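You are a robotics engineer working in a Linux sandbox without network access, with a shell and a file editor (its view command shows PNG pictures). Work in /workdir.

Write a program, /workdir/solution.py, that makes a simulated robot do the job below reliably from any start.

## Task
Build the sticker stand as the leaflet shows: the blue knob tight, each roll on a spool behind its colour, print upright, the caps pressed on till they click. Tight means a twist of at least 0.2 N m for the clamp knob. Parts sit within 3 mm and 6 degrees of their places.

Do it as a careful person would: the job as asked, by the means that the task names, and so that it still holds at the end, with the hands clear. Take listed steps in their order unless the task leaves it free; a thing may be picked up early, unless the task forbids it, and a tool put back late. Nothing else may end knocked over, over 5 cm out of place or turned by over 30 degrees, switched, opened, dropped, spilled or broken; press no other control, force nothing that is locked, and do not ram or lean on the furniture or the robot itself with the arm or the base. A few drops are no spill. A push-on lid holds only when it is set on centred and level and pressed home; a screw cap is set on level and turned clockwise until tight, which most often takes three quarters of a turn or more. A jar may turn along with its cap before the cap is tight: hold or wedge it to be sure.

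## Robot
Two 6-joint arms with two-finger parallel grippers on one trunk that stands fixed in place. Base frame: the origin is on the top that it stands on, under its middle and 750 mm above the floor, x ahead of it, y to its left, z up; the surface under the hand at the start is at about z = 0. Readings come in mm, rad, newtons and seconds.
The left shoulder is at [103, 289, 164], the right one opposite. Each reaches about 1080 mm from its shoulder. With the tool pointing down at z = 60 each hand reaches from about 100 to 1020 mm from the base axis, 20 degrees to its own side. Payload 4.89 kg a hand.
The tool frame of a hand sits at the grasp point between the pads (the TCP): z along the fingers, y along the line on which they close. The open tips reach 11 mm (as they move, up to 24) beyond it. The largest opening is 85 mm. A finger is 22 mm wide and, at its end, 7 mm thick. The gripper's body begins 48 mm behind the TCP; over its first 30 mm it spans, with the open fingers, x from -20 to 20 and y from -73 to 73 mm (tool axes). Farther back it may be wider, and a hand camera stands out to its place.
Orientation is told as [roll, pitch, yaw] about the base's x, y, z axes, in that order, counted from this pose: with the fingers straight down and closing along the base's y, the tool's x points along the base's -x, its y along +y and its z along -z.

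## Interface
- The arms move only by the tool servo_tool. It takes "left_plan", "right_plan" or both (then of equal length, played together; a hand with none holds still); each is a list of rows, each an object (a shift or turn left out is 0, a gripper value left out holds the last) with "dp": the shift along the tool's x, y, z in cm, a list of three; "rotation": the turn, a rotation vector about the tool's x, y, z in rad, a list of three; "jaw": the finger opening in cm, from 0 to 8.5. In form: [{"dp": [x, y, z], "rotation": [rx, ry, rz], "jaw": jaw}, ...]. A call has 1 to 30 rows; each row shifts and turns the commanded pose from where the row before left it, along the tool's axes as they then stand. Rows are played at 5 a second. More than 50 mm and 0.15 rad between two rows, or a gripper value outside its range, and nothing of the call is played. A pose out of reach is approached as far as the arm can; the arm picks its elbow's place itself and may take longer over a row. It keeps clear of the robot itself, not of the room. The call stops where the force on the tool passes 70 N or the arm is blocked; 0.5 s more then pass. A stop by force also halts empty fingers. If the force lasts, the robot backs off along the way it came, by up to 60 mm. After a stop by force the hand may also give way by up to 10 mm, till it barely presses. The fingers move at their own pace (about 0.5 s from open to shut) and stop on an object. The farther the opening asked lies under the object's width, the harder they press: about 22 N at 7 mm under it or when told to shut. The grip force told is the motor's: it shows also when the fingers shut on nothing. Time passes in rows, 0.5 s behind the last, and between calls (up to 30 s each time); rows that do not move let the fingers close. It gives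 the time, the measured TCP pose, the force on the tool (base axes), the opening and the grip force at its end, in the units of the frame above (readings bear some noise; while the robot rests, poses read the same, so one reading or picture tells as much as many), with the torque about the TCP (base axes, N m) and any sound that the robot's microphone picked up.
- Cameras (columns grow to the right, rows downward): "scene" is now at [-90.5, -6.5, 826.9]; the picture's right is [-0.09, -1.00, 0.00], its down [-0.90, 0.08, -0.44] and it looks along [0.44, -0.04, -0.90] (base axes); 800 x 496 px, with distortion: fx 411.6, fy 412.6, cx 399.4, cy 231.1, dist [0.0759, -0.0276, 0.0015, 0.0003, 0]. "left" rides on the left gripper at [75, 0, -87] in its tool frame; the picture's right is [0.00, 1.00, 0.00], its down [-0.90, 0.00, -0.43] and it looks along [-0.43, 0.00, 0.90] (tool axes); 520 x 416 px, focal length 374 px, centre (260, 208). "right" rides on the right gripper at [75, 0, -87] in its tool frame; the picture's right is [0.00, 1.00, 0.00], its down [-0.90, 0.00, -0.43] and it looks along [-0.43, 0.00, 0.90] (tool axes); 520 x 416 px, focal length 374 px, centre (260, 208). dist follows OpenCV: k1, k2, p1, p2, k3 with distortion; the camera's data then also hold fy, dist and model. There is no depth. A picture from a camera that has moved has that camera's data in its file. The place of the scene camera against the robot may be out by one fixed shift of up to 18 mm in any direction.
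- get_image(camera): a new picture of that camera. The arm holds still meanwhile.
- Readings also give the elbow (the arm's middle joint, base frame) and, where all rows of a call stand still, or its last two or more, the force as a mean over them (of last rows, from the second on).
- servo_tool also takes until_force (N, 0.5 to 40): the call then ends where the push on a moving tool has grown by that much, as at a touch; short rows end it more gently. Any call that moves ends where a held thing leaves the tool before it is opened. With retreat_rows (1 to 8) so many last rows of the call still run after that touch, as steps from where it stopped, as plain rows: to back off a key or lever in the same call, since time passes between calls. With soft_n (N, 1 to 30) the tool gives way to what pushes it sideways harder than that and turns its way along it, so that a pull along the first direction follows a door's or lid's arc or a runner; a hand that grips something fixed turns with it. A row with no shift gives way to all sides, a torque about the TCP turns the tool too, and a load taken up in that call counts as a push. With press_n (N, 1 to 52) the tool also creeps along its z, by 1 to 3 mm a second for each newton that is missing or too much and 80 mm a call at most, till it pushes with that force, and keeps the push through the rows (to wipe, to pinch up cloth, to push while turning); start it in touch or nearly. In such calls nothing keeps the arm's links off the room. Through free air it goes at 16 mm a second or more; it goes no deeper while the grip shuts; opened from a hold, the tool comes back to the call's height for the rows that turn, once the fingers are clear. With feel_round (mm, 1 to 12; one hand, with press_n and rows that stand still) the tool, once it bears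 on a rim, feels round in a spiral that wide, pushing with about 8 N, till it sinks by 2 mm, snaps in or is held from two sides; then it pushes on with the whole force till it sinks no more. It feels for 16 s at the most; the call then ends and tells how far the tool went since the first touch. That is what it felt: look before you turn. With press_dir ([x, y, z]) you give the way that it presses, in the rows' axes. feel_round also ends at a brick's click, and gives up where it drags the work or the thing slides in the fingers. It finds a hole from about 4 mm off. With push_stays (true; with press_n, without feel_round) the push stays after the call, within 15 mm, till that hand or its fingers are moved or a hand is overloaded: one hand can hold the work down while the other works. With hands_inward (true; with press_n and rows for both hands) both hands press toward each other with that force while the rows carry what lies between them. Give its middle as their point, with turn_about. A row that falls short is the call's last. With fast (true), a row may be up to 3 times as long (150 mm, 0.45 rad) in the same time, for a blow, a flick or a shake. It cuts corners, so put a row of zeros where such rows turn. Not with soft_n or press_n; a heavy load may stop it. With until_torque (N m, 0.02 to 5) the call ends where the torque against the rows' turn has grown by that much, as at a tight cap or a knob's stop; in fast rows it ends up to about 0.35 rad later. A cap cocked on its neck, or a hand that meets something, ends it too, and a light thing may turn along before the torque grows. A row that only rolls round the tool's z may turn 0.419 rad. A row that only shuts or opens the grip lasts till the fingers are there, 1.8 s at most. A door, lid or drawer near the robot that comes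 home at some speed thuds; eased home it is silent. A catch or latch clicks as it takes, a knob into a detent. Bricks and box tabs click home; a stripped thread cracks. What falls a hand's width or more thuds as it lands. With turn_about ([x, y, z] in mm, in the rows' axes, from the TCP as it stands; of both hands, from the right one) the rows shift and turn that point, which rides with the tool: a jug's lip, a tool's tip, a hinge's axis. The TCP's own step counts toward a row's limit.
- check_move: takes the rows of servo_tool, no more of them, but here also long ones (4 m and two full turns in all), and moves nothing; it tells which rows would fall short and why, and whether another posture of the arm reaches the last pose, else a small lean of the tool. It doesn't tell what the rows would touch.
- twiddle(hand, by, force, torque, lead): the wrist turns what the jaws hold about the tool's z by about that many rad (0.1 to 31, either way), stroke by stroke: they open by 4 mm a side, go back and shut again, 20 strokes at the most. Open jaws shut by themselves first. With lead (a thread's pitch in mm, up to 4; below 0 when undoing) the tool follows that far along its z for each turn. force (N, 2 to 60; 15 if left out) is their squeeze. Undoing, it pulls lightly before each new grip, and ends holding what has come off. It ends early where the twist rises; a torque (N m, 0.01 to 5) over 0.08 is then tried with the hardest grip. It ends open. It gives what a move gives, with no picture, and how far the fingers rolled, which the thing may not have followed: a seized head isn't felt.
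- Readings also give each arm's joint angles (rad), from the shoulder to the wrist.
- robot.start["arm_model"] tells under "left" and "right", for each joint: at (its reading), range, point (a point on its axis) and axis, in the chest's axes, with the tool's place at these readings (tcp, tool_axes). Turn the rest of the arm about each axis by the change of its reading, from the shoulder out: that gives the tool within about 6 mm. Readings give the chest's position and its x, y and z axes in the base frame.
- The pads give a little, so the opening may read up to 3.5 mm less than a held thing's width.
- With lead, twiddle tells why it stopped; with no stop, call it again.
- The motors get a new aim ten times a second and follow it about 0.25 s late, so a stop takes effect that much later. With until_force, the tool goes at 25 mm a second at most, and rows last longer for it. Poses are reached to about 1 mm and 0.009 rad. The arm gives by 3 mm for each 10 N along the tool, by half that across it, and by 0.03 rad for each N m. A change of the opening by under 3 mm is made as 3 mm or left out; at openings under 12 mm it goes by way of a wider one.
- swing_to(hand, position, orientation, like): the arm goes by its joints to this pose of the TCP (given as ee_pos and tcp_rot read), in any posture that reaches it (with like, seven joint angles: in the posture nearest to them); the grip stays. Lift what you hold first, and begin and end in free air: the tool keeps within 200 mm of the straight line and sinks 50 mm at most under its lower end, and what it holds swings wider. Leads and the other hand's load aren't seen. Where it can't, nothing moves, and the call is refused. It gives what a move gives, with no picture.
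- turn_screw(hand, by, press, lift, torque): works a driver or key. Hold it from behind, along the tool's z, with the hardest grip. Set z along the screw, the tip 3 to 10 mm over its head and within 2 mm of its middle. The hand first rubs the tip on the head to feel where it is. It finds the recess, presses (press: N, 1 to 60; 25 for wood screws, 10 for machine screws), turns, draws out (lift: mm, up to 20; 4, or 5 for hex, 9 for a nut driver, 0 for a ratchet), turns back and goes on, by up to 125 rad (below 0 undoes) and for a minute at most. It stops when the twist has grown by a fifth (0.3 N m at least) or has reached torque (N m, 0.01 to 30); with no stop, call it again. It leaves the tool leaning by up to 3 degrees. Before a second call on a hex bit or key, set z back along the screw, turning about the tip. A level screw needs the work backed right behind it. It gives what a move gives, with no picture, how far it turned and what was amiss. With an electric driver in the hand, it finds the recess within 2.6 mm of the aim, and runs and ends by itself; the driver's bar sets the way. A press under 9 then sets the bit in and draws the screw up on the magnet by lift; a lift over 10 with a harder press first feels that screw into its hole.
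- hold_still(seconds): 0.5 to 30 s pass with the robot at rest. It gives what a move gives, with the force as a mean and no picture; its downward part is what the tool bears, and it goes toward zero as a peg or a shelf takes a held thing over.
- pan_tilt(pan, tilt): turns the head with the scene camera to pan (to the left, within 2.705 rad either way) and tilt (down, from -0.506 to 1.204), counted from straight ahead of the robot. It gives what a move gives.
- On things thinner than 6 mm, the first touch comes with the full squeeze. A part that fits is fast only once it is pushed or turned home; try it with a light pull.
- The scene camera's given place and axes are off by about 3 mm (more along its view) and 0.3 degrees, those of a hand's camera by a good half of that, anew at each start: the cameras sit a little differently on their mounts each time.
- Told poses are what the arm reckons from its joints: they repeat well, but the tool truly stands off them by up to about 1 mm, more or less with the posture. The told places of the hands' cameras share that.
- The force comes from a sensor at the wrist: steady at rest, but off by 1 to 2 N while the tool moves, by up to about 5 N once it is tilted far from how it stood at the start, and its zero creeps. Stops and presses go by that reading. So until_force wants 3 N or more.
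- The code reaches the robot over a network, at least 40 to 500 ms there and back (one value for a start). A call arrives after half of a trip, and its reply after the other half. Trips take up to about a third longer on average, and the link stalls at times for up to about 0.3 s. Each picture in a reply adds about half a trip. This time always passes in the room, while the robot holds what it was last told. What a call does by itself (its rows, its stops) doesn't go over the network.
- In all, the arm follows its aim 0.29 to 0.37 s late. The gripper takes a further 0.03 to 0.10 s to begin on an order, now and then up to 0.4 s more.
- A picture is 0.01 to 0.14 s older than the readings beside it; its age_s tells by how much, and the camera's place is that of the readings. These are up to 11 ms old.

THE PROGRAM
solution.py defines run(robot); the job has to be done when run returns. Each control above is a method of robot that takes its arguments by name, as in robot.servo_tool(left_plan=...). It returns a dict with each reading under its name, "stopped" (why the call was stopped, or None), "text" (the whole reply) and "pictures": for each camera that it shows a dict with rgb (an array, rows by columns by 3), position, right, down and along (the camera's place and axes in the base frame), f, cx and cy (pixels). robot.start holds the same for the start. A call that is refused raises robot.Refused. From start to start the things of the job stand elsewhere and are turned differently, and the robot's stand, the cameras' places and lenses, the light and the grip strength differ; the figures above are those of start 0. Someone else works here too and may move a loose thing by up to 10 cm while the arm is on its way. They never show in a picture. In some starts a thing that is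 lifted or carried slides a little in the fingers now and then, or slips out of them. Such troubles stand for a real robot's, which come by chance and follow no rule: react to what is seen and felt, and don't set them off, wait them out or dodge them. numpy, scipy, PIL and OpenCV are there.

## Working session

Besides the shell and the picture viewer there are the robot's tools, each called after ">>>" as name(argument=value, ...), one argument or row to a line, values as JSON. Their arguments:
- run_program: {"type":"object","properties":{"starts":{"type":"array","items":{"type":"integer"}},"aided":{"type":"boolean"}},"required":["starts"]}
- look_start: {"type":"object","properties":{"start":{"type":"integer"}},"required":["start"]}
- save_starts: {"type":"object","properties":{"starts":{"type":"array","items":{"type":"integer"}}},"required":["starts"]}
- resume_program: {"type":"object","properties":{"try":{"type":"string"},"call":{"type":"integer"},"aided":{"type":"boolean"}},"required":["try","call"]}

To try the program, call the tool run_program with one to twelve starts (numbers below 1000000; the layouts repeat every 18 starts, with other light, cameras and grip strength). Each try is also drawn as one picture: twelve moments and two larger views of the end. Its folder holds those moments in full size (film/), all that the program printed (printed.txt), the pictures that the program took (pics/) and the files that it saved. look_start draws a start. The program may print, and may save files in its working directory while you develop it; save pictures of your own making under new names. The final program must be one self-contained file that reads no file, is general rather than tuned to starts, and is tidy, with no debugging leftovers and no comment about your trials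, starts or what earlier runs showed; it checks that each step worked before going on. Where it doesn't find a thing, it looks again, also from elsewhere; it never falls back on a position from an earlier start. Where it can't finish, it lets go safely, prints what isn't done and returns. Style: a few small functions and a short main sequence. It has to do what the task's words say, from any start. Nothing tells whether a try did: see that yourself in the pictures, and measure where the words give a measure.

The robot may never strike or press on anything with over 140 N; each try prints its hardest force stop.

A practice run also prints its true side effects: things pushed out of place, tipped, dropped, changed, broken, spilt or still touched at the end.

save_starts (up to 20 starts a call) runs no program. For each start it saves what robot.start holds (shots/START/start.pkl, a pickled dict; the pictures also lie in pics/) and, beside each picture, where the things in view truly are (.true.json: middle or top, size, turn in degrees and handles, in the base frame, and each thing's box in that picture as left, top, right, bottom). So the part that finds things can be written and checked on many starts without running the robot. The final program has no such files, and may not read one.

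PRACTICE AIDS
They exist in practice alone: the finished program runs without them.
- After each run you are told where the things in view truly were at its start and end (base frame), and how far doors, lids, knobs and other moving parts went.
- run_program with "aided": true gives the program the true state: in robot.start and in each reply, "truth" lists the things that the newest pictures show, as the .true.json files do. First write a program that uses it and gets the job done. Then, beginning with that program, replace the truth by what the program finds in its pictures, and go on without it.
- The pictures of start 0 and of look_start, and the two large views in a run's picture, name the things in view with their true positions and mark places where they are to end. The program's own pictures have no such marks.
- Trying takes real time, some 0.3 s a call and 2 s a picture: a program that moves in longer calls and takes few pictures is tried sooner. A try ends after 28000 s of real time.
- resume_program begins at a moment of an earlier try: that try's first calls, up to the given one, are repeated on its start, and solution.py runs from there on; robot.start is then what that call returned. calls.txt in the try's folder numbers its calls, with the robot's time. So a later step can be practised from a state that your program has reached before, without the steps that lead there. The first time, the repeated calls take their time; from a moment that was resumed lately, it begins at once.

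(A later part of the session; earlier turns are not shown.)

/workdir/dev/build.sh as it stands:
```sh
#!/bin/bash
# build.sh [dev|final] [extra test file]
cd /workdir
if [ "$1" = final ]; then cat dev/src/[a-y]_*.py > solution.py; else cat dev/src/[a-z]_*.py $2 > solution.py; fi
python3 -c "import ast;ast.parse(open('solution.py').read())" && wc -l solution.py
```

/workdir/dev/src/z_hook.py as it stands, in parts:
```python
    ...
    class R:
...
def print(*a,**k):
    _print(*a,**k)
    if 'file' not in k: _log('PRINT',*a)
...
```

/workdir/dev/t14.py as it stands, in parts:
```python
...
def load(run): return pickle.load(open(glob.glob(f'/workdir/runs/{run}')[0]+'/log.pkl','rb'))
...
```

```bash
cd /workdir; cat dev/src/c_seeing.py dev/src/d_finding.py
```

```text
# ---------------------------------------------------------------- seeing

class View:
    """One picture of a hand's camera, with the places of that camera and of the tool."""

    def __init__(self, picture, tool, mount, opening):
        self.tool, self.camera, self.opening = tool, tool @ mount, opening
        self.focal, self.centre = picture['f'], np.array([picture['cx'], picture['cy']]) - 0.5
        self.rgb = cv2.GaussianBlur(picture['rgb'].astype(np.float32), (0, 0), 0.8)
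        self.last = np.array(self.rgb.shape[1::-1]) - 1
        slope = cv2.Sobel(self.rgb, -1, 1, 0) + 1j * cv2.Sobel(self.rgb, -1, 0, 1)
        energy = (abs(slope) ** 2).sum(2)
        self.grain = np.sqrt(np.median(energy)) / 8
        self.slopes = (slope ** 2).sum(2) / (energy + 8 * np.median(energy) + 200)
        red, green, blue = logs = np.log(np.moveaxis(self.rgb, -1, 0) + 8)
        tints = {'red': (red - np.maximum(green, blue)) * 1.2, 'yellow': (np.minimum(red, green) - blue) * 0.8,
                 'green': (green - np.maximum(red, blue)) * 2.5, 'blue': (blue - np.maximum(red, green)) * 1.8,
                 'white': logs.min(0) - np.median(logs.min(0)), 'black': np.median(logs.max(0)) + 0.4 - logs.max(0)}
        self.tints = {colour: np.clip(tint, 0, 1) for colour, tint in tints.items()}

    def project(self, points):
        local = apply(inverse(self.camera), points)
        return local[..., :2] / np.maximum(local[..., 2:], 1) * self.focal + self.centre

    def on_plane(self, pixels, z):
        flat = (np.asarray(pixels, float) - self.centre) / self.focal
        rays = np.concatenate([flat, np.ones_like(flat[..., :1])], -1) @ self.camera[:3, :3].T
        return self.camera[:3, 3] + rays * (z - self.camera[2, 3]) / rays[..., 2:]

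    def at(self, image, points):
        pixels = np.clip(np.rint(self.project(points)).astype(int), 0, self.last)
        return image[pixels[..., 1], pixels[..., 0]]

    def ink(self, points):
        """The fine light and dark pattern on a sheet of points."""
        grey = cv2.remap(self.rgb.sum(2), np.float32(self.project(points)), None, cv2.INTER_LINEAR)
        return grey - cv2.GaussianBlur(grey, (0, 0), 5)

    def shows(self, points):
        """Which points are in the picture and not behind a finger."""
        pixels = self.project(points)
        clear = ((pixels > 4) & (pixels < self.last - 4)).all(-1)
        eye, local = apply(inverse(self.tool), self.camera[:3, 3]), apply(inverse(self.tool), points)
        for x in (12, 0, -12):
            share = (eye[0] - x) / np.maximum(eye[0] - local[..., 0], 1e-6)
            crossing = eye + share[..., None] * (local - eye)
            aside, behind = abs(crossing[..., 1]) - self.opening / 2, tip_length(self.opening) + 1.5 - crossing[..., 2]
            clear &= ~((share < 1) & (behind > 0) & (aside > -1) & (aside < 11 + 0.8 * behind))
        return clear

    def outline(self, shape, place):
        """The shape's edge points that are in sight, in its own frame, and their normals in the picture."""
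        edges = shape.outline(apply(inverse(place), self.camera[:3, 3]))
        edges = edges[self.shows(apply(place, edges[:, :3]))]
        points, ahead = edges[:, :3], edges[:, :3] + 0.1 * edges[:, 3:]
        along = (self.project(apply(place, ahead)) - self.project(apply(place, points))) @ [1, 1j]
        return points, 1j * along / (abs(along) + 1e-9)

    def scores(self, shape, place, shifts=np.zeros((1, 3))):
        """For each shift of the place, the share of the outline that lies on edges of the picture."""
        points, normals = self.outline(shape, place)
        slopes = self.at(self.slopes, apply(place, points) + shifts[:, None])
        return (slopes @ normals.conj() ** 2).real / max(len(points), 50)

    def edges(self, shape, place, reach):
        """Outline points, the picture's edge points within so many pixels of them, and the normals."""
        points, normals = self.outline(shape, place)
        normals = np.column_stack([normals.real, normals.imag])
        steps = np.arange(-reach - 2, reach + 2.01, 0.25)
        line = self.project(apply(place, points))[:, None] + normals[:, None] * steps[:, None]
        colours = np.stack([map_coordinates(plane, line.T, order=1, mode='nearest').T for plane in self.rgb.T], -1)
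        contrast, steps, line = np.linalg.norm(colours[:, 4:] - colours[:, :-4], axis=-1), steps[2:-2], line[:, 2:-2]
        peaks = contrast * (contrast >= np.roll(contrast, 1, 1)) * (contrast > np.roll(contrast, -1, 1))
        best = (np.sqrt(peaks) * (abs(steps) <= reach) * np.exp(-0.5 * (steps / reach) ** 2)).argmax(1)
        strength = peaks[np.arange(len(best)), best] * (abs(steps[best]) <= reach)
        weight = np.clip(contrast - 0.7 * strength[:, None], 0, None) * (abs(steps - steps[best, None]) < 1.3) + 1e-9
        found = (line * weight[..., None]).sum(1) / weight.sum(1)[:, None]
        good = strength > 2 + 2 * self.grain
        return points[good], found[good], normals[good]

    def search(self, shape, place, reach):
        """The score and place of the best shift within this reach along x, y and z."""
        step = 1.5 * np.linalg.norm(place[:3, 3] - self.camera[:3, 3]) / self.focal
        shifts = step * grid(*(np.arange(-int(r / step), int(r / step) + 1) for r in reach))
        scores = self.scores(shape, place, shifts)
        return scores.max(), frame(shifts[scores.argmax()]) @ place

    def refine(self, shape, place, tilt, yaw):
        """The score and place of the best fit nearby; tilt and yaw are how unsure its angles are."""
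        spread, guess = np.array([3, 3, 3, tilt, tilt, yaw]), np.zeros(6)
        for reach in (3, 2, 1.5):
            points, found, normals = self.edges(shape, nudged(place, guess * spread), reach)

            def misses(trial):
                errors = ((self.project(apply(nudged(place, trial * spread), points)) - found) * normals).sum(1)
                return np.r_[np.sign(errors) * np.sqrt(np.log1p((3 * errors / reach) ** 2)), trial]

            guess = least_squares(misses, guess, max_nfev=30).x
        place = nudged(place, guess * spread)
        return self.scores(shape, place)[0], place

    def fit(self, shape, place, reach, tilt=0.002, yaw=0.002):
        return self.refine(shape, self.search(shape, place, reach)[1], tilt, yaw)

    def blobs(self, colour, size, least=0.25):
        """The pixels where a patch of this colour and radius stands out, seen from above."""
        sigma, tint = 0.6 * size * self.focal / self.camera[2, 3], self.tints[colour]
        patch = cv2.GaussianBlur(tint, (0, 0), sigma)
        lift = patch - cv2.GaussianBlur(tint, (0, 0), 2.5 * sigma)
        peaks = (lift == cv2.dilate(lift, np.ones((int(2 * sigma) | 1,) * 2))) & (lift > least / 4) & (patch > least)
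        return np.argwhere(peaks)[:, ::-1]


def level_place(start, end, z):
    """The place midway between two points whose y runs from one to the other."""
    x, y = (end - start)[:2]
    return frame([*(start + end)[:2] / 2, z], turn(np.arctan2(-x, y) * UP))


def find_labels(view):
    """The stand's place and the rolls that its labels ask for, from right to left, or None."""
    patches = []
    for roll in ROLLS:
        mask = cv2.morphologyEx(np.uint8(view.tints[roll.colour] > 0.45), cv2.MORPH_CLOSE, np.ones((5, 5)))
        _, _, boxes, middles = cv2.connectedComponentsWithStats(mask)
        patches.append([(view.on_plane(middle, STAND_TOP), roll)
                        for box, middle in zip(boxes[1:], middles[1:]) if 400 < box[4] < 2500])
    for three in product(*patches):
        (right, middle, left), rolls = zip(*sorted(three, key=lambda patch: patch[0][1]))
        if abs(np.linalg.norm(left - right) - 200) < 25 and np.linalg.norm((left + right) / 2 - middle) < 15:
            score, place = view.fit(LABELS, level_place(right, left, 0) @ frame([-LABEL_X, 0, 0]), (6, 12, 0), yaw=0.03)
            if score > 0.6:
                return upright(place), rolls


def label_words(view, stand, lane):
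    """The word on a label in several sizes, each repeated as it is round a roll."""
    along, up = np.meshgrid(np.arange(0, 2 * PRINT_PITCH, 0.5) % PRINT_PITCH - PRINT_PITCH / 2, np.arange(10, -10, -0.5))
    sheets = [np.dstack([LABEL_X + np.clip(up / size, -8, 8), lane - np.clip(along / size, -32, 32), STAND_TOP + 0 * up])
              for size in np.geomspace(0.7, 1.25, 20)]
    return [view.ink(apply(stand, sheet)) for sheet in sheets]


def by_its_print(view, place, words):
    """A roll's place with z toward the top of its print; where that cannot be read, toward its upper end."""
    def match(trial):
        eye = apply(inverse(trial), view.camera[:3, 3])
        angle, z = np.meshgrid(np.arctan2(eye[1], eye[0]) + np.arange(-24, 24, 0.5) / 28, np.arange(28, 12, -0.5))
        side = view.ink(apply(trial, np.dstack([28 * np.cos(angle), 28 * np.sin(angle), z])))
        return max(cv2.matchTemplate(word, side, cv2.TM_CCOEFF_NORMED).max() for word in words) + 0.06 * trial[2, 2]

    return max(place, place @ frame([0, 0, 40], DOWN), key=match)


def by_its_hub(view, place):
    """A knob's place with its foot at the end where brass shows; where none does, the lower end or the one given."""
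    def brass(trial):
        return view.at(view.tints['yellow'], apply(trial, ring(5, 1.5)[:, :3])).mean() + 0.1 * trial[2, 2]

    flipped = place @ frame([0, 0, 22.3], DOWN)
    return flipped if brass(flipped) > brass(place) + 0.1 else place


def has_colour(view, part, place):
    """Whether the part's own colour, and no other, shows on its body."""
    radius, z = (8, 12) if part is BAR else max((drum[1] - 4, drum[3]) for drum in part.shape.drums)
    points = apply(place, ring(radius, z)[:, :3] * [1, 16 if part is BAR else 1, 1])
    points = points[view.shows(points)]
    tints = {colour: np.median(view.at(tint, points)) if len(points) else 0 for colour, tint in view.tints.items()}
    least = 0.2 if part.colour == 'white' else 0.42
    return tints[part.colour] >= max(least, tints['red'], tints['yellow'], tints['green'], tints['blue'])


def floor_at(stand, point):
    """The height of the stand, the board or the table under a point."""
    x, y, _ = apply(inverse(stand), point)
    return STAND_TOP if abs(x) < 80 and abs(y) < 160 else BOARD_TOP if abs(x + 25) < 140 and abs(y) < 440 else 0


def resting(view, stand, pixel, part, axes=np.eye(3)):
    """The place of a part with these axes that is seen at this pixel and rests on what is under it."""
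    middle = axes @ part.shape.middle
    height = middle[2] - part.shape.lowest(frame(axes=axes))
    floor = floor_at(stand, view.on_plane(pixel, BOARD_TOP + height))
    return frame(view.on_plane(pixel, floor + height) - middle, axes)


def guesses(view, stand, part):
    """Rough places where the part may stand: its coloured patch or, for the bar, its two outer holes."""
    if part is not BAR:
        return [resting(view, stand, pixel, part) for pixel in view.blobs(part.colour, part.size)]
    bright = cv2.medianBlur(np.uint8(255 * view.tints['white']), 15) > 50
    holes = [view.on_plane(pixel, STAND_TOP) for pixel in view.blobs('black', 3.4) if bright[pixel[1], pixel[0]]]
    return [level_place(a, b, BOARD_TOP) for a, b in combinations(holes, 2) if abs(np.linalg.norm(a - b) - 190) < 12
            and min(np.linalg.norm((a + b) / 2 - hole) for hole in holes) < 6]


def follow(view, part, place, reach, tilts=(), least=0.47):
    """The part's place if it is seen near this one, or None; tilts are turns of it that are worth a try."""
    yaw = 0.05 if part is BAR or tilt_of(place) > 0.3 else 0.002
    fits = [view.fit(part.shape, nudged(place, np.r_[0, 0, 0, tilt]), reach, 0.08, yaw) for tilt in ((0, 0, 0), *tilts)]
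    score, best = max(fits, key=lambda fit: fit[0])
    if tilt_of(place) < 0.3:
        level_score, level = view.fit(part.shape, upright(place), reach, 1e-6, yaw)
        if level_score > score - 0.06:
            score, best = level_score, level
    return best if score > least + (0.08 if part is BAR else 0) else None


def tilts_about(place):
    """Small turns either way about the x and y axes of a place."""
    return 0.11 * np.vstack([place[:3, :2].T, -place[:3, :2].T])


def likeness(view, part, place):
    """How like the part's silhouette a patch of its colour is near this place, and the place shifted on to that patch."""
    centre = apply(place, part.shape.middle)
    middle, zoom = view.project(centre), 14 / part.size * np.linalg.norm(centre - view.camera[:3, 3]) / view.focal
    patch = cv2.warpAffine(view.tints[part.colour], np.c_[zoom * np.eye(2), 34 - zoom * middle], (69, 69))
    mask = np.zeros((49, 49), np.float32)
    for _, radius, low, high in part.shape.drums:
        rim = view.project(apply(place, np.vstack([ring(radius, low), ring(radius, high)])[:, :3]))
        cv2.fillConvexPoly(mask, cv2.convexHull(np.int32(np.rint((rim - middle) * zoom + 24))), 1)
    matches = cv2.matchTemplate(patch, mask, cv2.TM_CCOEFF_NORMED, mask=cv2.dilate(mask, np.ones((9, 9))))
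    _, match, _, best = cv2.minMaxLoc(np.nan_to_num(matches, posinf=0))
    start, end = view.on_plane([middle, middle + np.subtract(best, 10) / zoom], centre[2])
    return match, frame(end - start) @ place


def toppled_guesses(view, stand, part):
    """Places that suit the silhouettes of parts which are in full view and do not stand on their foot."""
    headings = np.linspace(0, 2 * np.pi, 24, endpoint=False)
    turns = [turn(heading * UP) @ turn([0, tilt, 0]) for tilt in (0.5, 1.05, np.pi / 2, 2.05) for heading in headings]
    for pixel in view.blobs(part.colour, 0.6 * part.size, least=0.1):
        if view.shows(apply(resting(view, stand, pixel, part), part.shape.body)).mean() > 0.9:
            matches = [likeness(view, part, resting(view, stand, pixel, part, axes)) for axes in [*turns, DOWN]]
            yield from (place for match, place in sorted(matches, key=lambda match: -match[0])[:8] if match > 0.66)


def find_parts(view, stand, toppled=()):
    """All standing parts in a picture from above, and the toppled ones of some kinds; at one spot the best fit counts."""
    found = [Thing(BAR, follow(view, BAR, guess, (5, 5, 6), tilts_about(guess))) for guess in guesses(view, stand, BAR)]
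    for part in (KNOB, SPOOL, *ROLLS, CAP):
        found += [Thing(part, follow(view, part, guess, (14, 14, 0))) for guess in guesses(view, stand, part)]
        if part in toppled:
            found += [Thing(part, follow(view, part, guess, (3, 3, 0))) for guess in toppled_guesses(view, stand, part)]
    found = [thing for thing in found if thing.place is not None and has_colour(view, *thing)]
    found.sort(key=lambda thing: 0.08 * (tilt_of(thing.place) > 0.03) - view.scores(thing.part.shape, thing.place)[0])
    return [thing for rank, thing in enumerate(found) if not any(overlap(thing, other) for other in found[:rank])]


def overlap(thing, other):
    """Whether two things lie at one spot."""
    middles = [apply(place, part.shape.middle)[:2] for part, place in (thing, other)]
    return np.linalg.norm(middles[0] - middles[1]) < 22
```

```bash
cd /workdir; cat dev/src/e_arm.py
```

```text
# ---------------------------------------------------------------- moving

HOME = np.array([300, 0, 280, 0, 0.445, 0])
LOOKOUTS = [(270, 0), (270, 300), (270, -300), (170, 150), (170, -150), (340, 420), (340, -420), (170, 420), (170, -420)]


def rows(start, goal, step, swing=0.13):
    """Rows for servo_tool along the straight line between two poses."""
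    change = goal - start
    count = int(np.ceil(max(np.linalg.norm(change[:3]) / step, np.linalg.norm(change[3:]) / swing, 1)))
    tools = [tool_frame(pose) for pose in np.linspace(start, goal, count + 1)]
    moves = [inverse(before) @ after for before, after in zip(tools, tools[1:])]
    return [{'dp': (move[:3, 3] / 10).tolist(), 'rotation': turn_of(move[:3, :3]).tolist()} for move in moves]


def way_out(pose):
    """The two poses on the way from a grip: back along the fingers, then up till they are clear over everything."""
    back = pose - np.r_[45 * tool_frame(pose)[:3, 2], 0, 0, 0]
    return back, at_height(back, max(back[2], 135))


def camera_frame(picture):
    axes = np.transpose([picture['right'], picture['down'], picture['along']])
    return frame(picture['position'], Rotation.from_matrix(axes).as_matrix())


class Arm:
    """One arm: pose is where it is read to be, aim where it was sent, held the Thing in its jaws, in tool axes."""

    def __init__(self, robot, side):
        self.robot, self.side, self.sign = robot, side, 1 if side == 'left' else -1
        self.held, self.held_width, self.opening, self.heard = None, 0, 85, ''
        self.read(robot.start)
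        self.aim = self.pose
        self.told_mount = self.mount = inverse(tool_frame(self.pose)) @ camera_frame(robot.start['pictures'][side])

    def pose_of(self, tool):
        """The pose of a tool frame, with its yaw within the wrist's range."""
        axes, middle = frame(axes=tool[:3, :3] @ DOWN), -0.75 * self.sign
        level = upright(axes)
        yaw = (np.arctan2(level[1, 0], level[0, 0]) - middle + np.pi) % (2 * np.pi) - np.pi + middle
        return np.array([*tool[:3, 3], *turn_of((inverse(level) @ axes)[:3, :3])[:2], yaw])

    def read(self, reply):
        axes = Rotation.from_euler('xyz', reply[self.side + '_tcp_rot']).as_matrix() @ DOWN
        self.pose = self.pose_of(frame(reply[self.side + '_ee_pos'], axes))
        self.push, self.width = reply[self.side + '_ft_force'][2], reply[self.side + '_width']
        self.heard += str(reply.get('heard'))
        return reply

    def near(self, goal):
        return np.linalg.norm((self.pose - goal)[:3]) < 3 and np.linalg.norm((self.pose - goal)[3:]) < 0.03

    def play(self, plan, **options):
        """Plays the rows and tells whether they were stopped."""
        for first in range(0, len(plan), 30):
            reply = self.read(self.robot.servo_tool(**{self.side + '_plan': plan[first:first + 30]}, **options))
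            if self.held and ('left the tool' in reply['text'] or self.width < self.held_width - 4):
                self.held, self.aim = None, self.pose
                raise Setback('it slipped out of the fingers')
            if reply['stopped'] or 'out of reach' in reply['text']:
                break
        return bool(reply['stopped'])

    def go(self, goal, step=40):
        for _ in range(3):
            stopped = self.play(rows(self.aim, goal, step))
            if self.near(goal) and not stopped:
                self.aim = goal + 0.3 * (self.pose - goal)
                return
            self.aim = self.pose
            if stopped:
                break
        raise Setback('the arm did not get to its aim')

    def probe(self, goal, step, force=6):
        """Goes gently toward the goal and tells whether it met this much force on the way."""
        start, way = self.aim, goal - self.aim
        touched = self.play(rows(start, goal, step), until_force=force)
        self.aim = start + way * (way[:3] @ (self.pose - start)[:3] / (way[:3] @ way[:3]) if touched else 1)
        if not self.near(self.aim):
            self.aim = self.pose
        return touched

    def press(self, force, roll=0, **options):
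        """Pushes along the fingers, rolling clockwise about them if asked, then takes the push off."""
        self.play([{}] * 6 + [{'rotation': [0, 0, roll / 4]}] * 4, press_n=force, **options)
        for _ in range(4):
            if self.push > 5:
                self.play([{'dp': [0, 0, -0.03 * self.push]}])
        self.aim = self.pose

    def jaw(self, opening):
        if opening:
            self.held, self.opening = None, opening
        self.play([{'jaw': opening / 10}])

    def reaches(self, *goals):
        plan = [row for start, goal in zip([self.aim, *goals], goals) for row in rows(start, goal, 150, 0.7)]
        return 'every row' in self.robot.check_move(**{self.side + '_plan': plan})['text']

    def links(self, tool):
        """Points along the arm, from the wrist's last joint to the elbow, with the tool in this place."""
        shoulder, last = np.array([60, 420 * self.sign, 164]), apply(tool, [0, 0, -242])
        x, y, _ = last - shoulder
        across = turn((np.arctan2(y, x) + self.sign * np.arcsin(min(1, 133 / np.hypot(x, y)))) * UP)[:, 1]
        middle = last - 100 * unit(np.cross(tool[:3, 2], across))
        first = middle + 127 * self.sign * across
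        half = (first - shoulder) / 2
        elbow = shoulder + half + unit(np.cross(half, across)) * np.sqrt(max(408 ** 2 - half @ half, 0))
        return np.vstack([last, middle, np.linspace(first, elbow, 7)])

    def room(self, tool, opening, obstacles):
        """About how far the hand and the arm stay from these points, the table and its edges."""
        links = self.links(tool)
        gaps = np.r_[cdist(links, obstacles).min(1), links[:, 2] - BOARD_TOP, 640 - abs(links[:, :2]).max(1)]
        return min(gaps.min() - 75, room_for(tool, opening, obstacles))

    def look(self):
        picture = self.robot.get_image(camera=self.side)['pictures'][self.side]
        return View(picture, camera_frame(picture) @ inverse(self.told_mount), self.mount, self.width)

    def calibrate(self):
        """Finds how the camera sits on the hand from where it sees the wide open fingers."""
        view = self.look()
        view.opening = np.inf
        score, tool = view.fit(OPEN_FINGERS, view.tool, (6, 5, 8))
        if score > 0.5:
            self.mount = inverse(tool) @ view.camera

    def go_over(self, spot, height=280):
        """Brings the camera over this spot, or as near to it as the arm can, looking straight down."""
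        for share, yaw in product((1, 0.85, 0.7, 0.4), np.array([0, 0.8, -0.8]) * self.sign):
            x, y = LOOKOUTS[0] + share * np.subtract(spot, LOOKOUTS[0])
            pose = np.array([x + 30 * np.cos(yaw), y + 30 * np.sin(yaw), height, 0, 0.445, yaw])
            if self.reaches(pose):
                return self.go(pose)

    def go_aside(self, parked):
        """Goes to its own side: high and out of the other arm's way, or low and ready for work."""
        self.go(np.array([370, self.sign * 170, 350, 0, 0, 0]))
        if parked:
            self.go(np.array([270, self.sign * 115, 670, 0, 0, 0]))


# ---------------------------------------------------------------- choosing grips

# place: of the part, turned about its bore to suit; tool: the tool's frame in that place; width: between the jaws;
# cost: how much worse it is than the best grip of its kind.
Grip = namedtuple('Grip', 'place tool width opening cost')
LEAN_LIMITS = (-0.5, 1.05)


def room_for(tool, opening, obstacles):
    """About how far the hand, with its camera and wrist, stays from these points."""
    x, y, z = apply(inverse(tool), obstacles).T
    behind = tip_length(opening) - z
    half_y = np.interp(behind, [0, 37, 60], [opening / 2 + 7, opening / 2 + 18, 73])
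    front, back = np.interp(-z, [40, 60], [11, 100]), np.interp(-z, [40, 48, 78, 130], [11, 20, 38, 60])
    return np.max([x - front, -x - back, abs(y) - half_y, -behind], 0).min(initial=np.inf)


def slant_of(held):
    """The lean of the hand at which a part held like this stands upright."""
    return np.arctan2(held[0, 2], -held[2, 2])


def straight_grips(part, place):
    """Grips along the bore, fit for setting the part on."""
    spins = np.linspace(0, 2 * np.pi, 2 if part is BAR else 16, endpoint=False)
    offsets = (0, 30, -30, 75, -75) if part is BAR else (0,)
    return [Grip(place @ frame(axes=turn(spin * UP)), tool_frame([0, y, part.grip, 0, 0, part.yaw]),
                 part.width, part.opening, abs(y) / 25) for spin, y in product(spins, offsets) if tilt_of(place) < 0.5]


def slanted_grips(part, place):
    """Grips across the longest drum that the fingers can get at, fit for standing the part up somewhere else."""
    body, ground, grips = apply(place, part.shape.body), part.shape.lowest(place), []
    yaws = np.linspace(0, 2 * np.pi, 2 if abs(place[2, 2]) < 0.95 else 16, endpoint=False)
    yaws += np.arctan2(place[1, 2], place[0, 2])
    for y, radius, low, high in sorted(part.shape.drums, key=lambda drum: drum[2] - drum[3]):
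        for share, yaw, lean in product((0.5, 0.75), yaws, np.r_[-2:3] / 4):
            pinch, width = apply(place, [0, y, low + share * (high - low)]), 2 * radius
            depth = min(max(10, 0.6 * radius), (pinch[2] - ground - 2 - 9 * abs(np.sin(lean))) / np.cos(lean))
            tool = tool_frame([*pinch, 0, lean, yaw]) @ frame([0, 0, depth - tip_length(width)])
            wider = body[abs(apply(inverse(tool), body)[:, 1]) > radius + 2]
            if depth > 4 and room_for(tool, width, wider) > 0:
                slant = slant_of(inverse(tool) @ place)
                cost = abs(slant) + 5 * abs(slant - np.clip(slant, *LEAN_LIMITS))
                grips.append(Grip(place, inverse(place) @ tool, width, min(85, width + 22), cost))
        if grips:
            break
    return grips
```

```bash
cd /workdir; cat dev/src/f_job.py; cat dev/src/z_hook.py; cat /tmp/t.py
```

```text
# ---------------------------------------------------------------- the job

class Bench:
    """The two arms, the one at work, and what is known of the stand and of the loose and fitted parts."""

    def __init__(self, robot):
        self.robot, self.arm, self.idle_arm = robot, Arm(robot, 'left'), Arm(robot, 'right')
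        self.stand, self.words, self.loose, self.fitted, self.upset = None, {}, [], [], set()

    def change_arms(self):
        """Parks the arm at work and brings in the other."""
        self.arm.go_aside(parked=True)
        self.arm, self.idle_arm = self.idle_arm, self.arm
        self.arm.go_aside(parked=False)
        self.arm.jaw(85)
        self.arm.go_over(LOOKOUTS[0])
        self.arm.calibrate()

    def seat(self, step):
        return self.stand @ frame(step.seat)

    def fitted_things(self):
        return [Thing(step.part, self.seat(step)) for step in self.fitted]

    def obstacles(self, but=None):
        """Points all over everything on the table, but for one thing."""
        things = [thing for thing in self.loose if not (but and overlap(thing, but))] + self.fitted_things()
        return np.vstack([apply(self.stand, np.vstack([PLATE, PINS, RAIL, BOARD_EDGE, LEAFLET])),
                          *(apply(place, part.shape.body) for part, place in things)])

    def is_loose(self, thing):
        """Tells a loose part from a fitted one and from the drawings on the leaflet."""
        x, y, _ = apply(inverse(self.stand), thing.place[:3, 3])
        return (x < 110 or abs(y) > 230) and not any(overlap(thing, other) for other in self.fitted_things())

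    def find_stand(self):
        """Looks for the stand, unless it is seen where it was, and reads its labels from left to right."""
        for spot in LOOKOUTS:
            self.arm.go_over(spot)
            view = self.arm.look()
            if self.words and view.fit(LABELS, self.stand, (4, 4, 0))[0] > 0.5:
                return
            found = find_labels(view)
            if found:
                self.stand, rolls = found
                self.words = {roll: label_words(view, self.stand, y) for roll, y in zip(rolls, LANES)}
                return
        raise Setback('the stand is not to be seen')

    def survey(self, spot, toppled=(), height=280):
        """Looks down on this spot, notes the loose parts there and returns them."""
        self.arm.go_over(spot, height)
        view = self.arm.look()
        seen = [Thing(part, self.right_way_up(view, part, place) if part is KNOB or tilt_of(place) > 0.5 else place)
                for part, place in filter(self.is_loose, find_parts(view, self.stand, toppled))]
        hidden = [thing for thing in self.loose if not view.shows(apply(thing.place, thing.part.shape.body)).all()]
        self.loose = seen + [thing for thing in hidden if not any(overlap(thing, other) for other in seen)]
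        return seen

    def right_way_up(self, view, part, place):
        """The place with the part's two ends told apart."""
        if part in ROLLS:
            return by_its_print(view, place, self.words[part])
        return by_its_hub(view, place) if part is KNOB else place

    def locate(self, step, lost_at):
        """The place of a loose part for this step, just seen; of several, a standing one near the seat."""
        def places(things):
            return sorted((place for part, place in things if part is step.part),
                          key=lambda place: (tilt_of(place) > 0.5, apart(place, self.seat(step))))

        toppled = self.upset & {step.part} - {BAR}
        for spot in [*lost_at, *(place[:2, 3] for place in places(self.loose)), *LOOKOUTS]:
            for place in places(self.survey(spot, toppled)):
                if not toppled:
                    return place
                for closer in places(self.survey(place[:2, 3], toppled, height=140)):
                    return closer
        raise Setback('it is not to be seen')

    def look_at_stand(self):
        """A picture from close by, with the stand measured anew in it."""
        view = self.arm.look()
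        score, stand = view.fit(LABELS, self.stand, (8, 8, 3), yaw=0.02)
        if score < 0.4:
            raise Setback('the stand is not where it was')
        self.stand = upright(stand)
        return view

    def look_at_seat(self, step):
        """The place of the part on this step's pin, or None if none is on it."""
        self.arm.go(np.r_[self.seat(step)[:2, 3], 150, 0, 0, step.part.yaw])
        view = self.look_at_stand()
        place = follow(view, step.part, raised(self.seat(step), 4), (3, 3, 10), least=0.33)
        if place is not None and apart(place, self.seat(step)) < 3.5 and has_colour(view, step.part, place):
            return place

    def roomy_grips(self, kind, part, place):
        """The grips of this kind that have room, each with its pose, the best first."""
        obstacles, choices = self.obstacles(but=Thing(part, place)), []
        above = obstacles[:, 2] > max(part.shape.lowest(place), floor_at(self.stand, place[:3, 3])) + 3
        obstacles = obstacles[above & (np.linalg.norm(obstacles[:, :2] - place[:2, 3], axis=1) > 13)]
        for grip in kind(part, place):
            tool = grip.place @ grip.tool
            pose, room = self.arm.pose_of(tool), self.arm.room(tool, grip.opening, obstacles)
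            if room > 1:
                choices.append((grip.cost + 0.3 * abs(pose[5] - part.yaw) - 0.12 * min(room, 12), grip, pose))
        return [choice[1:] for choice in sorted(choices, key=lambda choice: choice[0])]

    def approach(self, kind, part, place):
        """Brings the hand over the best grip of this kind that is within reach and returns that, or None."""
        for grip, pose in self.roomy_grips(kind, part, place)[:40]:
            back, over = way_out(pose)
            if self.arm.reaches(over, back, pose, at_height(pose, 160), HOME):
                self.arm.go(over)
                return grip

    def reach_for(self, part, place):
        """Approaches the part with either arm, along its bore if that can be; returns the grip and its kind."""
        if place[1, 3] * self.arm.sign > 170:
            self.change_arms()
        for kind, other_arm in product((straight_grips, slanted_grips), (False, True)):
            if other_arm and self.roomy_grips(kind, part, place):
                self.change_arms()
            grip = self.approach(kind, part, place)
            if grip:
                return grip, kind
        raise Setback('there is no way to grip it')

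    def see(self, view, part, place, reach, tilts=()):
        place = follow(view, part, place, reach, tilts, least=0.38)
        if place is None:
            raise Setback('it is not where it was')
        return place

    def pick(self, part, place):
        """Grips the part, looking at it again from over it and once more with the fingers round it."""
        grip, kind = self.reach_for(part, place)
        arm = self.arm
        grip = self.approach(kind, part, self.see(arm.look(), part, grip.place, (8, 8, 12), tilts_about(grip.place)))
        if not grip:
            raise Setback('there is no way to grip it')
        arm.jaw(grip.opening)
        pose = arm.pose_of(grip.place @ grip.tool)
        if arm.probe(way_out(pose)[0], step=10) or arm.probe(pose, step=10):
            raise Setback('the fingers met something')
        view = arm.look()
        place = self.see(view, part, grip.place, (3, 3, 3))
        arm.jaw(0)
        if abs(arm.width - grip.width) > 3.5:
            raise Setback('the fingers missed it')
        held = inverse(tool_frame(arm.pose)) @ self.right_way_up(view, part, place)
        held[1, 3] = inverse(grip.tool)[1, 3]
        arm.held, arm.held_width = Thing(part, held), arm.width
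        self.loose = [thing for thing in self.loose if not overlap(thing, Thing(part, place))]

    def see_held(self, view):
        """The place of the held part in this picture; it may have slid in the fingers."""
        part, held = self.arm.held
        place = self.see(view, part, view.tool @ held, (4, 4, 20), tilts_about(view.tool))
        self.arm.held = Thing(part, inverse(view.tool) @ place)
        return place

    def pose_for(self, place):
        """The pose that brings the held part to this place."""
        return self.arm.pose_of(place @ inverse(self.arm.held.place))

    def carry(self, goal, height):
        """Up to this height, across, and gently down toward the goal."""
        self.arm.go(at_height(self.arm.aim, height), 25)
        self.arm.go(at_height(goal, height), 25)
        self.arm.probe(goal, step=10)

    def clear_height(self, goal):
        """The height of the hand at which the held part passes over all on its way, even if it slides down."""
        (part, held), obstacles = self.arm.held, self.obstacles()
        height = max(self.arm.aim[2] + 15, goal[2])
        for pose in np.linspace(self.arm.aim, goal, 30):
            place = tool_frame(pose) @ held
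            beneath = part.shape.contains(apply(inverse(upright(place)), obstacles) * [1, 1, 0], 24)
            height = max(height, obstacles[beneath, 2].max(initial=0) + 26 + pose[2] - place[2, 3])
        return height

    def lower(self, step):
        """Lowers the held part on its pin, feeling round for it if need be; tells whether it is seen to be down."""
        for feel in (False, False, True, False):
            if feel:
                self.arm.press(12, feel_round=3)
            else:
                depth = (tool_frame(self.arm.pose) @ self.arm.held.place - self.seat(step))[2, 3] + 4
                self.arm.probe(self.arm.aim - [0, 0, depth, 0, 0, 0], step=max(2, depth / 15))
            if (self.see_held(self.arm.look()) - self.stand)[2, 3] < step.lowered:
                return True
        return False

    def set_on(self, step):
        """Brings the held part over its pin, lines it up with the stand in one picture and lowers it."""
        over = step.tip + 6 - step.seat[2]
        self.check_grip()
        goal = self.pose_for(raised(self.seat(step), over))
        self.carry(goal, self.clear_height(goal))
        for _ in range(3):
            self.see_held(self.look_at_stand())
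            self.check_grip()
            self.arm.go(self.pose_for(raised(self.seat(step), over - 3)))
            if self.lower(step):
                return
            self.arm.go(at_height(self.arm.aim, self.pose_for(raised(self.seat(step), over))[2]), 15)
        raise Setback('it does not go on')

    def check_grip(self):
        part, held = self.arm.held
        if tilt_of(frame(axes=DOWN) @ held) > (0.2 if part is BAR else 0.07):
            raise Setback('it has to be stood up and gripped anew')

    def start_thread(self):
        """Turns the held knob under a light push until a light pull shows that its thread has caught."""
        for _ in range(3):
            self.arm.press(6, roll=1, until_torque=0.3)
            if self.arm.probe(self.arm.aim + [0, 0, 6, 0, 0, 0], step=1, force=12):
                return
        raise Setback('its thread does not catch')

    def tighten(self, step):
        """Turns the knob clockwise until it is down on the bar and the twist is well above what counts as tight."""
        arm, seat = self.arm, self.seat(step)
        arm.held = None
        for _ in range(7):
            reply = arm.read(self.robot.twiddle(hand=arm.side, by=30, force=20, torque=0.35, lead=1.0))
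            arm.aim = arm.pose
            if arm.width < 20:
                break
            if 'torque asked' in reply['text'] and (self.see(arm.look(), KNOB, seat, (3, 3, 8)) - seat)[2, 3] < 3:
                return
            arm.go(np.r_[arm.aim[:2], max(arm.aim[2], seat[2, 3] + KNOB.grip), 0, 0, arm.aim[5]])
        raise Setback('it does not get tight')

    def click(self):
        """Presses the cap until it is heard to snap on."""
        for force in (45, 52):
            self.arm.press(force)
            if 'snap' in self.arm.heard:
                return
        raise Setback('it does not click')

    def carry_to_free_spot(self):
        """Brings the held part over a free spot of the board, as upright as the hand can lean there."""
        arm, (part, held), obstacles = self.arm, self.arm.held, self.obstacles()
        slant, nearest, tall = slant_of(held), cKDTree(obstacles[:, :2]), obstacles[obstacles[:, 2] > BOARD_TOP + 3]
        leans, choices = np.unique(np.clip(slant, LEAN_LIMITS[0], [0.6, 0.8, LEAN_LIMITS[1]])), []
        for x, y, yaw, lean in grid(np.r_[-125:61:45], np.r_[-360:361:60], np.r_[0:12] * np.pi / 6, leans):
            tool = tool_frame([0, 0, 0, 0, lean, yaw])
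            edges = apply(tool @ held, part.shape.edges[:, :3])
            shift = apply(self.stand, [x, y, BOARD_TOP]) - [*edges.mean(0)[:2], edges[:, 2].min()]
            room, pose = nearest.query((edges + shift)[:, :2])[0].min(), arm.pose_of(frame(shift) @ tool)
            if room > 8 and arm.room(tool_frame(pose), arm.opening, tall) > 5:
                way = np.linalg.norm((pose - arm.aim) * [1, 1, 0, 0, 0, 30])
                choices.append((way - 20 * min(room, 30) + 1000 * abs(slant - lean), pose))
        for _, pose in sorted(choices, key=lambda choice: choice[0])[:200]:
            if arm.reaches(at_height(arm.aim, 160), at_height(pose, 160), pose, *way_out(pose), HOME):
                return self.carry(pose + [0, 0, 25, 0, 0, 0], 160)

    def let_go(self):
        """Opens as far as the fingers were when they came, draws them out and opens wide."""
        self.arm.jaw(self.arm.opening)
        for pose in way_out(self.arm.aim):
            self.arm.go(pose)
        self.arm.jaw(85)

    def fit(self, step, lost_at):
        """One go at a step; lost_at holds the spot where the go before it failed, if one did."""
        part, seated = step.part, None
        if lost_at:
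            self.find_stand()
            seated = self.look_at_seat(step)
        self.pick(part, self.locate(step, lost_at) if seated is None else seated)
        if seated is None:
            self.arm.heard = ''
        if seated is None or not self.lower(step):
            self.set_on(step)
        if part is KNOB:
            self.start_thread()
            self.tighten(step)
        if part is CAP:
            self.click()
        self.let_go()
        place = self.look_at_seat(step)
        if place is None or abs((place - self.seat(step))[2, 3]) > 6 or tilt_of(place) > 0.08:
            raise Setback('it does not sit right')
        self.fitted.append(step)

    def do(self, step):
        """Does a step, starting it anew after each setback."""
        lost_at = []
        for _ in range(10):
            try:
                return self.fit(step, lost_at)
            except (Setback, self.robot.Refused) as trouble:
                print(f'{step.part.name}: {trouble}')
                self.upset.add(step.part)
                lost_at = [self.free_hand()]
        raise Setback(f'the {step.part.name} could not be fitted')

    def free_hand(self):
        """Puts down what is held and gets clear; returns where the hand let go."""
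        arm = self.arm
        with suppress(Setback):
            if arm.held:
                self.carry_to_free_spot()
        with suppress(Setback):
            if arm.held:
                arm.probe(at_height(arm.aim, 10), step=4)
        spot = arm.pose[:2]
        with suppress(Setback):
            self.let_go()
        return spot


def leaflet_steps(rolls):
    return [Step(BAR, (STUD_X, 0, 20), STUD_TIP, 22), Step(KNOB, (STUD_X, 0, 32), STUD_TIP, 39.5),
            *(Step(SPOOL, (SPINDLE_X, y, 23), SPINDLE_TIP, 25) for y in LANES),
            *(Step(roll, (SPINDLE_X, y, 27), SPINDLE_TIP, 29.5) for roll, y in zip(rolls[::-1], LANES[::-1])),
            *(Step(CAP, (SPINDLE_X, y, 71), SPINDLE_TIP, 80) for y in LANES[::-1])]


def run(robot):
    bench = Bench(robot)
    try:
        bench.change_arms()
        bench.find_stand()
        for spot in LOOKOUTS[:3]:
            bench.survey(spot)
        for step in leaflet_steps(list(bench.words)):
            bench.do(step)
        bench.arm.go_aside(parked=False)
        print('The sticker stand is built.')
    except (Setback, robot.Refused) as trouble:
        undone = leaflet_steps(list(bench.words) or ROLLS)[len(bench.fitted):]
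        print(f'Stopped: {trouble}. Not fitted: {", ".join(step.part.name for step in undone) or "nothing"}.')


# ================= dev hook
import pickle as _pk, time as _time
np.set_printoptions(precision=2,suppress=True,linewidth=200)
_TXT=open('log.txt','w'); _LOG=[]
def _log(*a): print(*a,file=_TXT,flush=True)
def _pl(p): return None if p is None else f'{p[:3,3]} tilt {np.degrees(tilt_of(p)):.1f} yaw {np.degrees(np.arctan2(p[1,0],p[0,0])):.1f}'
_read=Arm.read
def _r(s,reply):
    _read(s,reply); s.reply=reply
    if 'fingers rolled' in reply.get('text',''): _show('twiddle')(None,s)
    return reply
Arm.read=_r
def _wrap(cls,name,after):
    f=getattr(cls,name) if cls else globals()[name]
    def g(*a,**k):
        out='RAISED'
        try: out=f(*a,**k); return out
        finally: after(out,*a,**k)
    setattr(cls,name,g) if cls else globals().__setitem__(name,g)
def _show(what):
    def after(out,s,*a,**k):
        r=s.reply
        extra=' | '.join(l for l in r['text'].split('\n') if not l.startswith(('clock','left_','right_','chest','head pan','right joints','left joints','hardest press')))[:230]
        _log(f"[{r['clock']}]",s.side[0],what,*a,*k.items(),'=',out,'->',s.pose,'f',r[s.side+'_ft_force'],'w',s.width,extra)
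    return after
for _n in ('go','probe','press','jaw'): _wrap(Arm,_n,_show(_n))
_wrap(Arm,'reaches',lambda out,s,*g,**k: out is True or _log('  unreachable',g[min(2,len(g)-1)]))
_wrap(Arm,'calibrate',lambda out,s: _log('  mount',(inverse(s.told_mount)@s.mount)[:3,3]))
_look=Arm.look
def _lk(s):
    get=s.robot.get_image; keep={}
    class R:
        def get_image(self,**k): keep['r']=get(**k); return keep['r']
    rob=s.robot; s.robot=R()
    try: v=_look(s)
    finally: s.robot=rob
    pic=dict(keep['r']['pictures'][s.side]); pic['png']=cv2.imencode('.png',pic.pop('rgb'))[1]
    import sys; tag=' '.join(sys._getframe(i).f_code.co_name for i in (1,2))
    _LOG.append(dict(tag=tag,side=s.side,pic=pic,truth=keep['r'].get('truth'),pose=s.pose.copy(),w=s.width,told=s.told_mount,mount=s.mount,i=len(_LOG)))
    _log('look',len(_LOG)-1,tag); return v
Arm.look=_lk
_follow=follow
def follow(view,part,place,reach,*a,**k):
    p=_follow(view,part,place,reach,*a,**k); places=[place]
    import sys
    if sys._getframe(1).f_code.co_name not in('find_parts','<listcomp>','<genexpr>'):
        q=p if p is not None else view.fit(part.shape,places[0],reach,0.08)[1]
        _log('  follow',part.name,'OK' if p is not None else 'LOST',_pl(q),'d',(q-places[0])[:3,3],f'score {view.scores(part.shape,q)[0]:.2f}')
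    return p
_wrap(Bench,'survey',lambda out,s,*a,**k: _log('  survey',np.array(a[0]).round(),k,' '.join(f'{t.part.name[:5]}{t.place[:3,3].round().astype(int)}'+(f't{np.degrees(tilt_of(t.place)):.0f}h{np.degrees(np.arctan2(t.place[1,2],t.place[0,2])):.0f}' if tilt_of(t.place)>.01 else '') for t in (out if isinstance(out,list) else []))))
_wrap(Bench,'look_at_stand',lambda out,s: _log('  stand',_pl(s.stand),'RAISED' if isinstance(out,str) else f'score {out.scores(LABELS,s.stand)[0]:.2f}'))
_wrap(Bench,'fit',lambda out,s,step,*a: _log('== FIT',step.part.name,step.seat,out))
_print=print
def print(*a,**k):
    _print(*a,**k)
    if 'file' not in k: _log('PRINT',*a)
_run=run
def run(robot):
    if 'right' not in robot.start.get('pictures',{}) or 'left' not in robot.start.get('pictures',{}):
        robot.start['pictures']={s:robot.get_image(camera=s)['pictures'][s] for s in ('left','right')}
    try: (globals().get('_test') or _run)(robot)
    finally: _pk.dump(_LOG,open('log.pkl','wb'))
def _bench(robot,done,side,survey=()):
    b=Bench(robot)
    if b.arm.side!=side: b.arm,b.idle_arm=b.idle_arm,b.arm
    b.let_go()
    if b.idle_arm.pose[2]<600: b.idle_arm.go_aside(True)
    b.arm.go_over((270,0)); b.arm.calibrate(); b.find_stand()
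    steps=leaflet_steps(list(b.words)); b.fitted=steps[:done]
    for spot in LOOKOUTS[:3]: b.survey(spot,survey)
    return b,steps
def _topple(b,step):
    """turns a part toward upside down"""
    g=globals(); keep=slant_of,straight_grips
    g['slant_of']=lambda held: np.arctan2(-held[0,2],held[2,2]); g['straight_grips']=lambda *a: iter(())
    try:
        b.pick(step.part,b.locate(step,[])); return b.free_hand()
    except Setback as e: print('topple',step.part.name,e); return b.free_hand()
    finally: g['slant_of'],g['straight_grips']=keep
def _test(robot):
    r=robot.hold_still(seconds=0.5); m=robot.start['arm_model']['right']; q=r['right_joint angles']
    pts=np.array(m['point'],float); T=np.eye(4); out=[]
    for p,ax,a0,a in zip(pts,m['axis'],m['at'],q):
        out.append(apply(T,p)+r['chest position']); T=T@frame(p)@frame(axes=turn(np.array(ax)*(a-a0)))@frame(-p)
    _print(np.round(out),apply(T,m['tcp'])+r['chest position'],r['right_ee_pos'],r['right_elbow'])
    robot.pan_tilt(pan=0.2,tilt=0.9); cv2.imwrite('scene_now.png',robot.get_image(camera='scene')['pictures']['scene']['rgb'][...,::-1])
    cv2.imwrite('left_now.png',robot.get_image(camera='left')['pictures']['left']['rgb'][...,::-1])
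```

```bash
cd /workdir; dev/build.sh dev /tmp/t.py
```

```text
1070 solution.py
```

>>> resume_program(
  try="033_start104",
  call=758,
  aided=true,
)

```text
start 104: the program ran to its end; ended at 842 s after 6 calls; force stops 0; side effects: ss spool0 is still touched; picture: runs/034_start104/film.png
truly, at the start (base frame, mm): roll spool middle [360.0, 250.0, 32.0], turned -90.0 degrees; red sticker roll middle [365.0, -320.0, 28.0], turned -90.0 degrees; roll spool middle [235.0, 255.0, 32.0], turned -90.0 degrees; yellow sticker roll middle [285.0, -225.0, 28.0], turned -90.0 degrees; roll spool middle [300.0, 360.0, 32.0], turned -90.0 degrees; green sticker roll middle [380.0, -225.0, 28.0], turned -90.0 degrees; guide bar middle [188.0, 10.0, 34.0], turned -90.0 degrees; spindle cap middle [200.0, -225.0, 19.0], turned -90.0 degrees; spindle cap middle [205.0, -300.0, 19.0], turned -90.0 degrees; spindle cap middle [280.0, -315.0, 19.0], turned -90.0 degrees; leaflet middle [545.0, 10.0, 133.0], turned -90.0 degrees; sticker stand base middle [320.0, 10.0, 45.0], turned -90.0 degrees; sticker kit board middle [295.0, 10.0, 19.0], turned -90.0 degrees
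truly, at the end (base frame, mm): roll spool middle [242.0, 310.0, 49.0], turned 90.0 degrees; red sticker roll middle [367.0, -361.0, 36.0], turned 90.0 degrees; roll spool middle [355.0, -90.0, 47.0], turned -90.0 degrees; yellow sticker roll middle [285.0, -225.0, 28.0], turned -90.0 degrees; roll spool middle [355.0, 9.0, 47.0], turned -90.0 degrees; green sticker roll middle [380.0, -225.0, 28.0], turned -90.0 degrees; guide bar middle [265.0, 10.0, 46.0], turned -90.0 degrees; spindle cap middle [205.0, -300.0, 19.0], turned -90.0 degrees; spindle cap middle [280.0, -315.0, 19.0], turned -90.0 degrees; clamp knob middle [265.0, 10.0, 41.0], turned 117.0 degrees; sticker kit board middle [295.0, 10.0, 19.0], turned -90.0 degrees; sticker stand base middle [320.0, 10.0, 45.0], turned -90.0 degrees; leaflet middle [548.0, 11.0, 133.0], turned -91.0 degrees
[[  60. -420.  164.]
 [ -49. -335.  164.]
 [ -49. -335.  164.]
 [ 286. -119.  361.]
 [ 517.  178.  251.]
 [ 417.  256.  251.]
 [ 372.  310.  128.]] [248.4  309.45  57.75] [248.6, 309.9, 57.9] [286.0, -118.8, 360.9]
```

```bash
cd /workdir; ls runs/034_start104 runs/034_start104/pics | head -30
```

```text
runs/034_start104:
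calls.txt
film
film.png
left_now.png
log.pkl
log.txt
pics
printed.txt
scene_now.png
solution.py

runs/034_start104/pics:
813_left.json
813_left.png
814_right.json
814_right.png
817_scene.json
817_scene.png
818_left.json
818_left.png
```

View /workdir/runs/034_start104/scene_now.png

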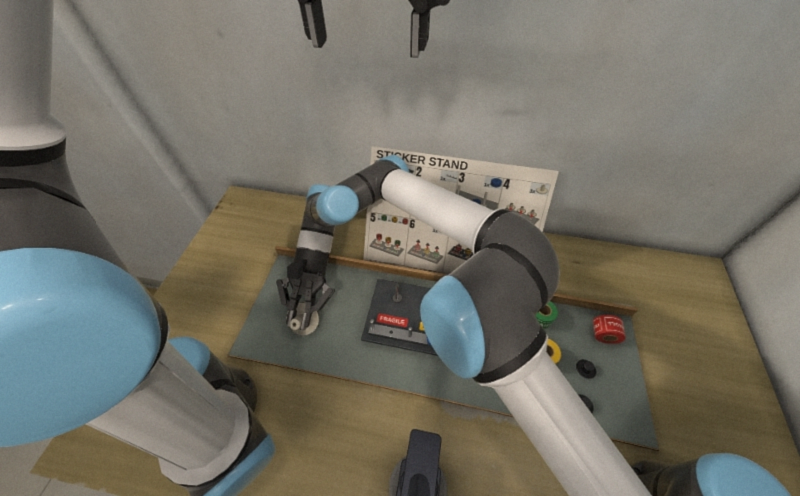

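```bash
cd /workdir; cat runs/034_start104/pics/817_scene.json | head -c 900; echo; python3 - <<'E'
import json,numpy as np,cv2
c=json.load(open('runs/034_start104/pics/817_scene.json'))
c=c.get('camera',c)
print(c.keys())
P=np.array(c['position']);R=np.array([c['right'],c['down'],c['along']]).T
K=np.array([[c['f'],0,c['cx']],[0,c.get('fy',c['f']),c['cy']],[0,0,1]])
for px in [(371,147),(559,170)]:
    u=cv2.undistortPoints(np.array([[px]],float),K,np.array(c['dist']))[0,0]
    r=R@np.r_[u,1]; print(px,P+r*(265-P[2])/r[2])
E
```

```text
{"position": [-75.1, 17.3, 843.9], "right": [0.1998, -0.9798, 0.0], "down": [-0.7675, -0.1565, -0.6217], "along": [0.6091, 0.1242, -0.7833], "f": 375.4, "cx": 399.4, "cy": 231.1, "fy": 376.3, "dist": [0.0759, -0.0276, 0.0015, 0.0003, 0], "model": "radial", "age_s": 0.028}
dict_keys(['position', 'right', 'down', 'along', 'f', 'cx', 'cy', 'fy', 'dist', 'model', 'age_s'])
(371, 147) [611.78223029 226.45937283 265.        ]
(559, 170) [ 615.96376252 -204.13170122  265.        ]
```

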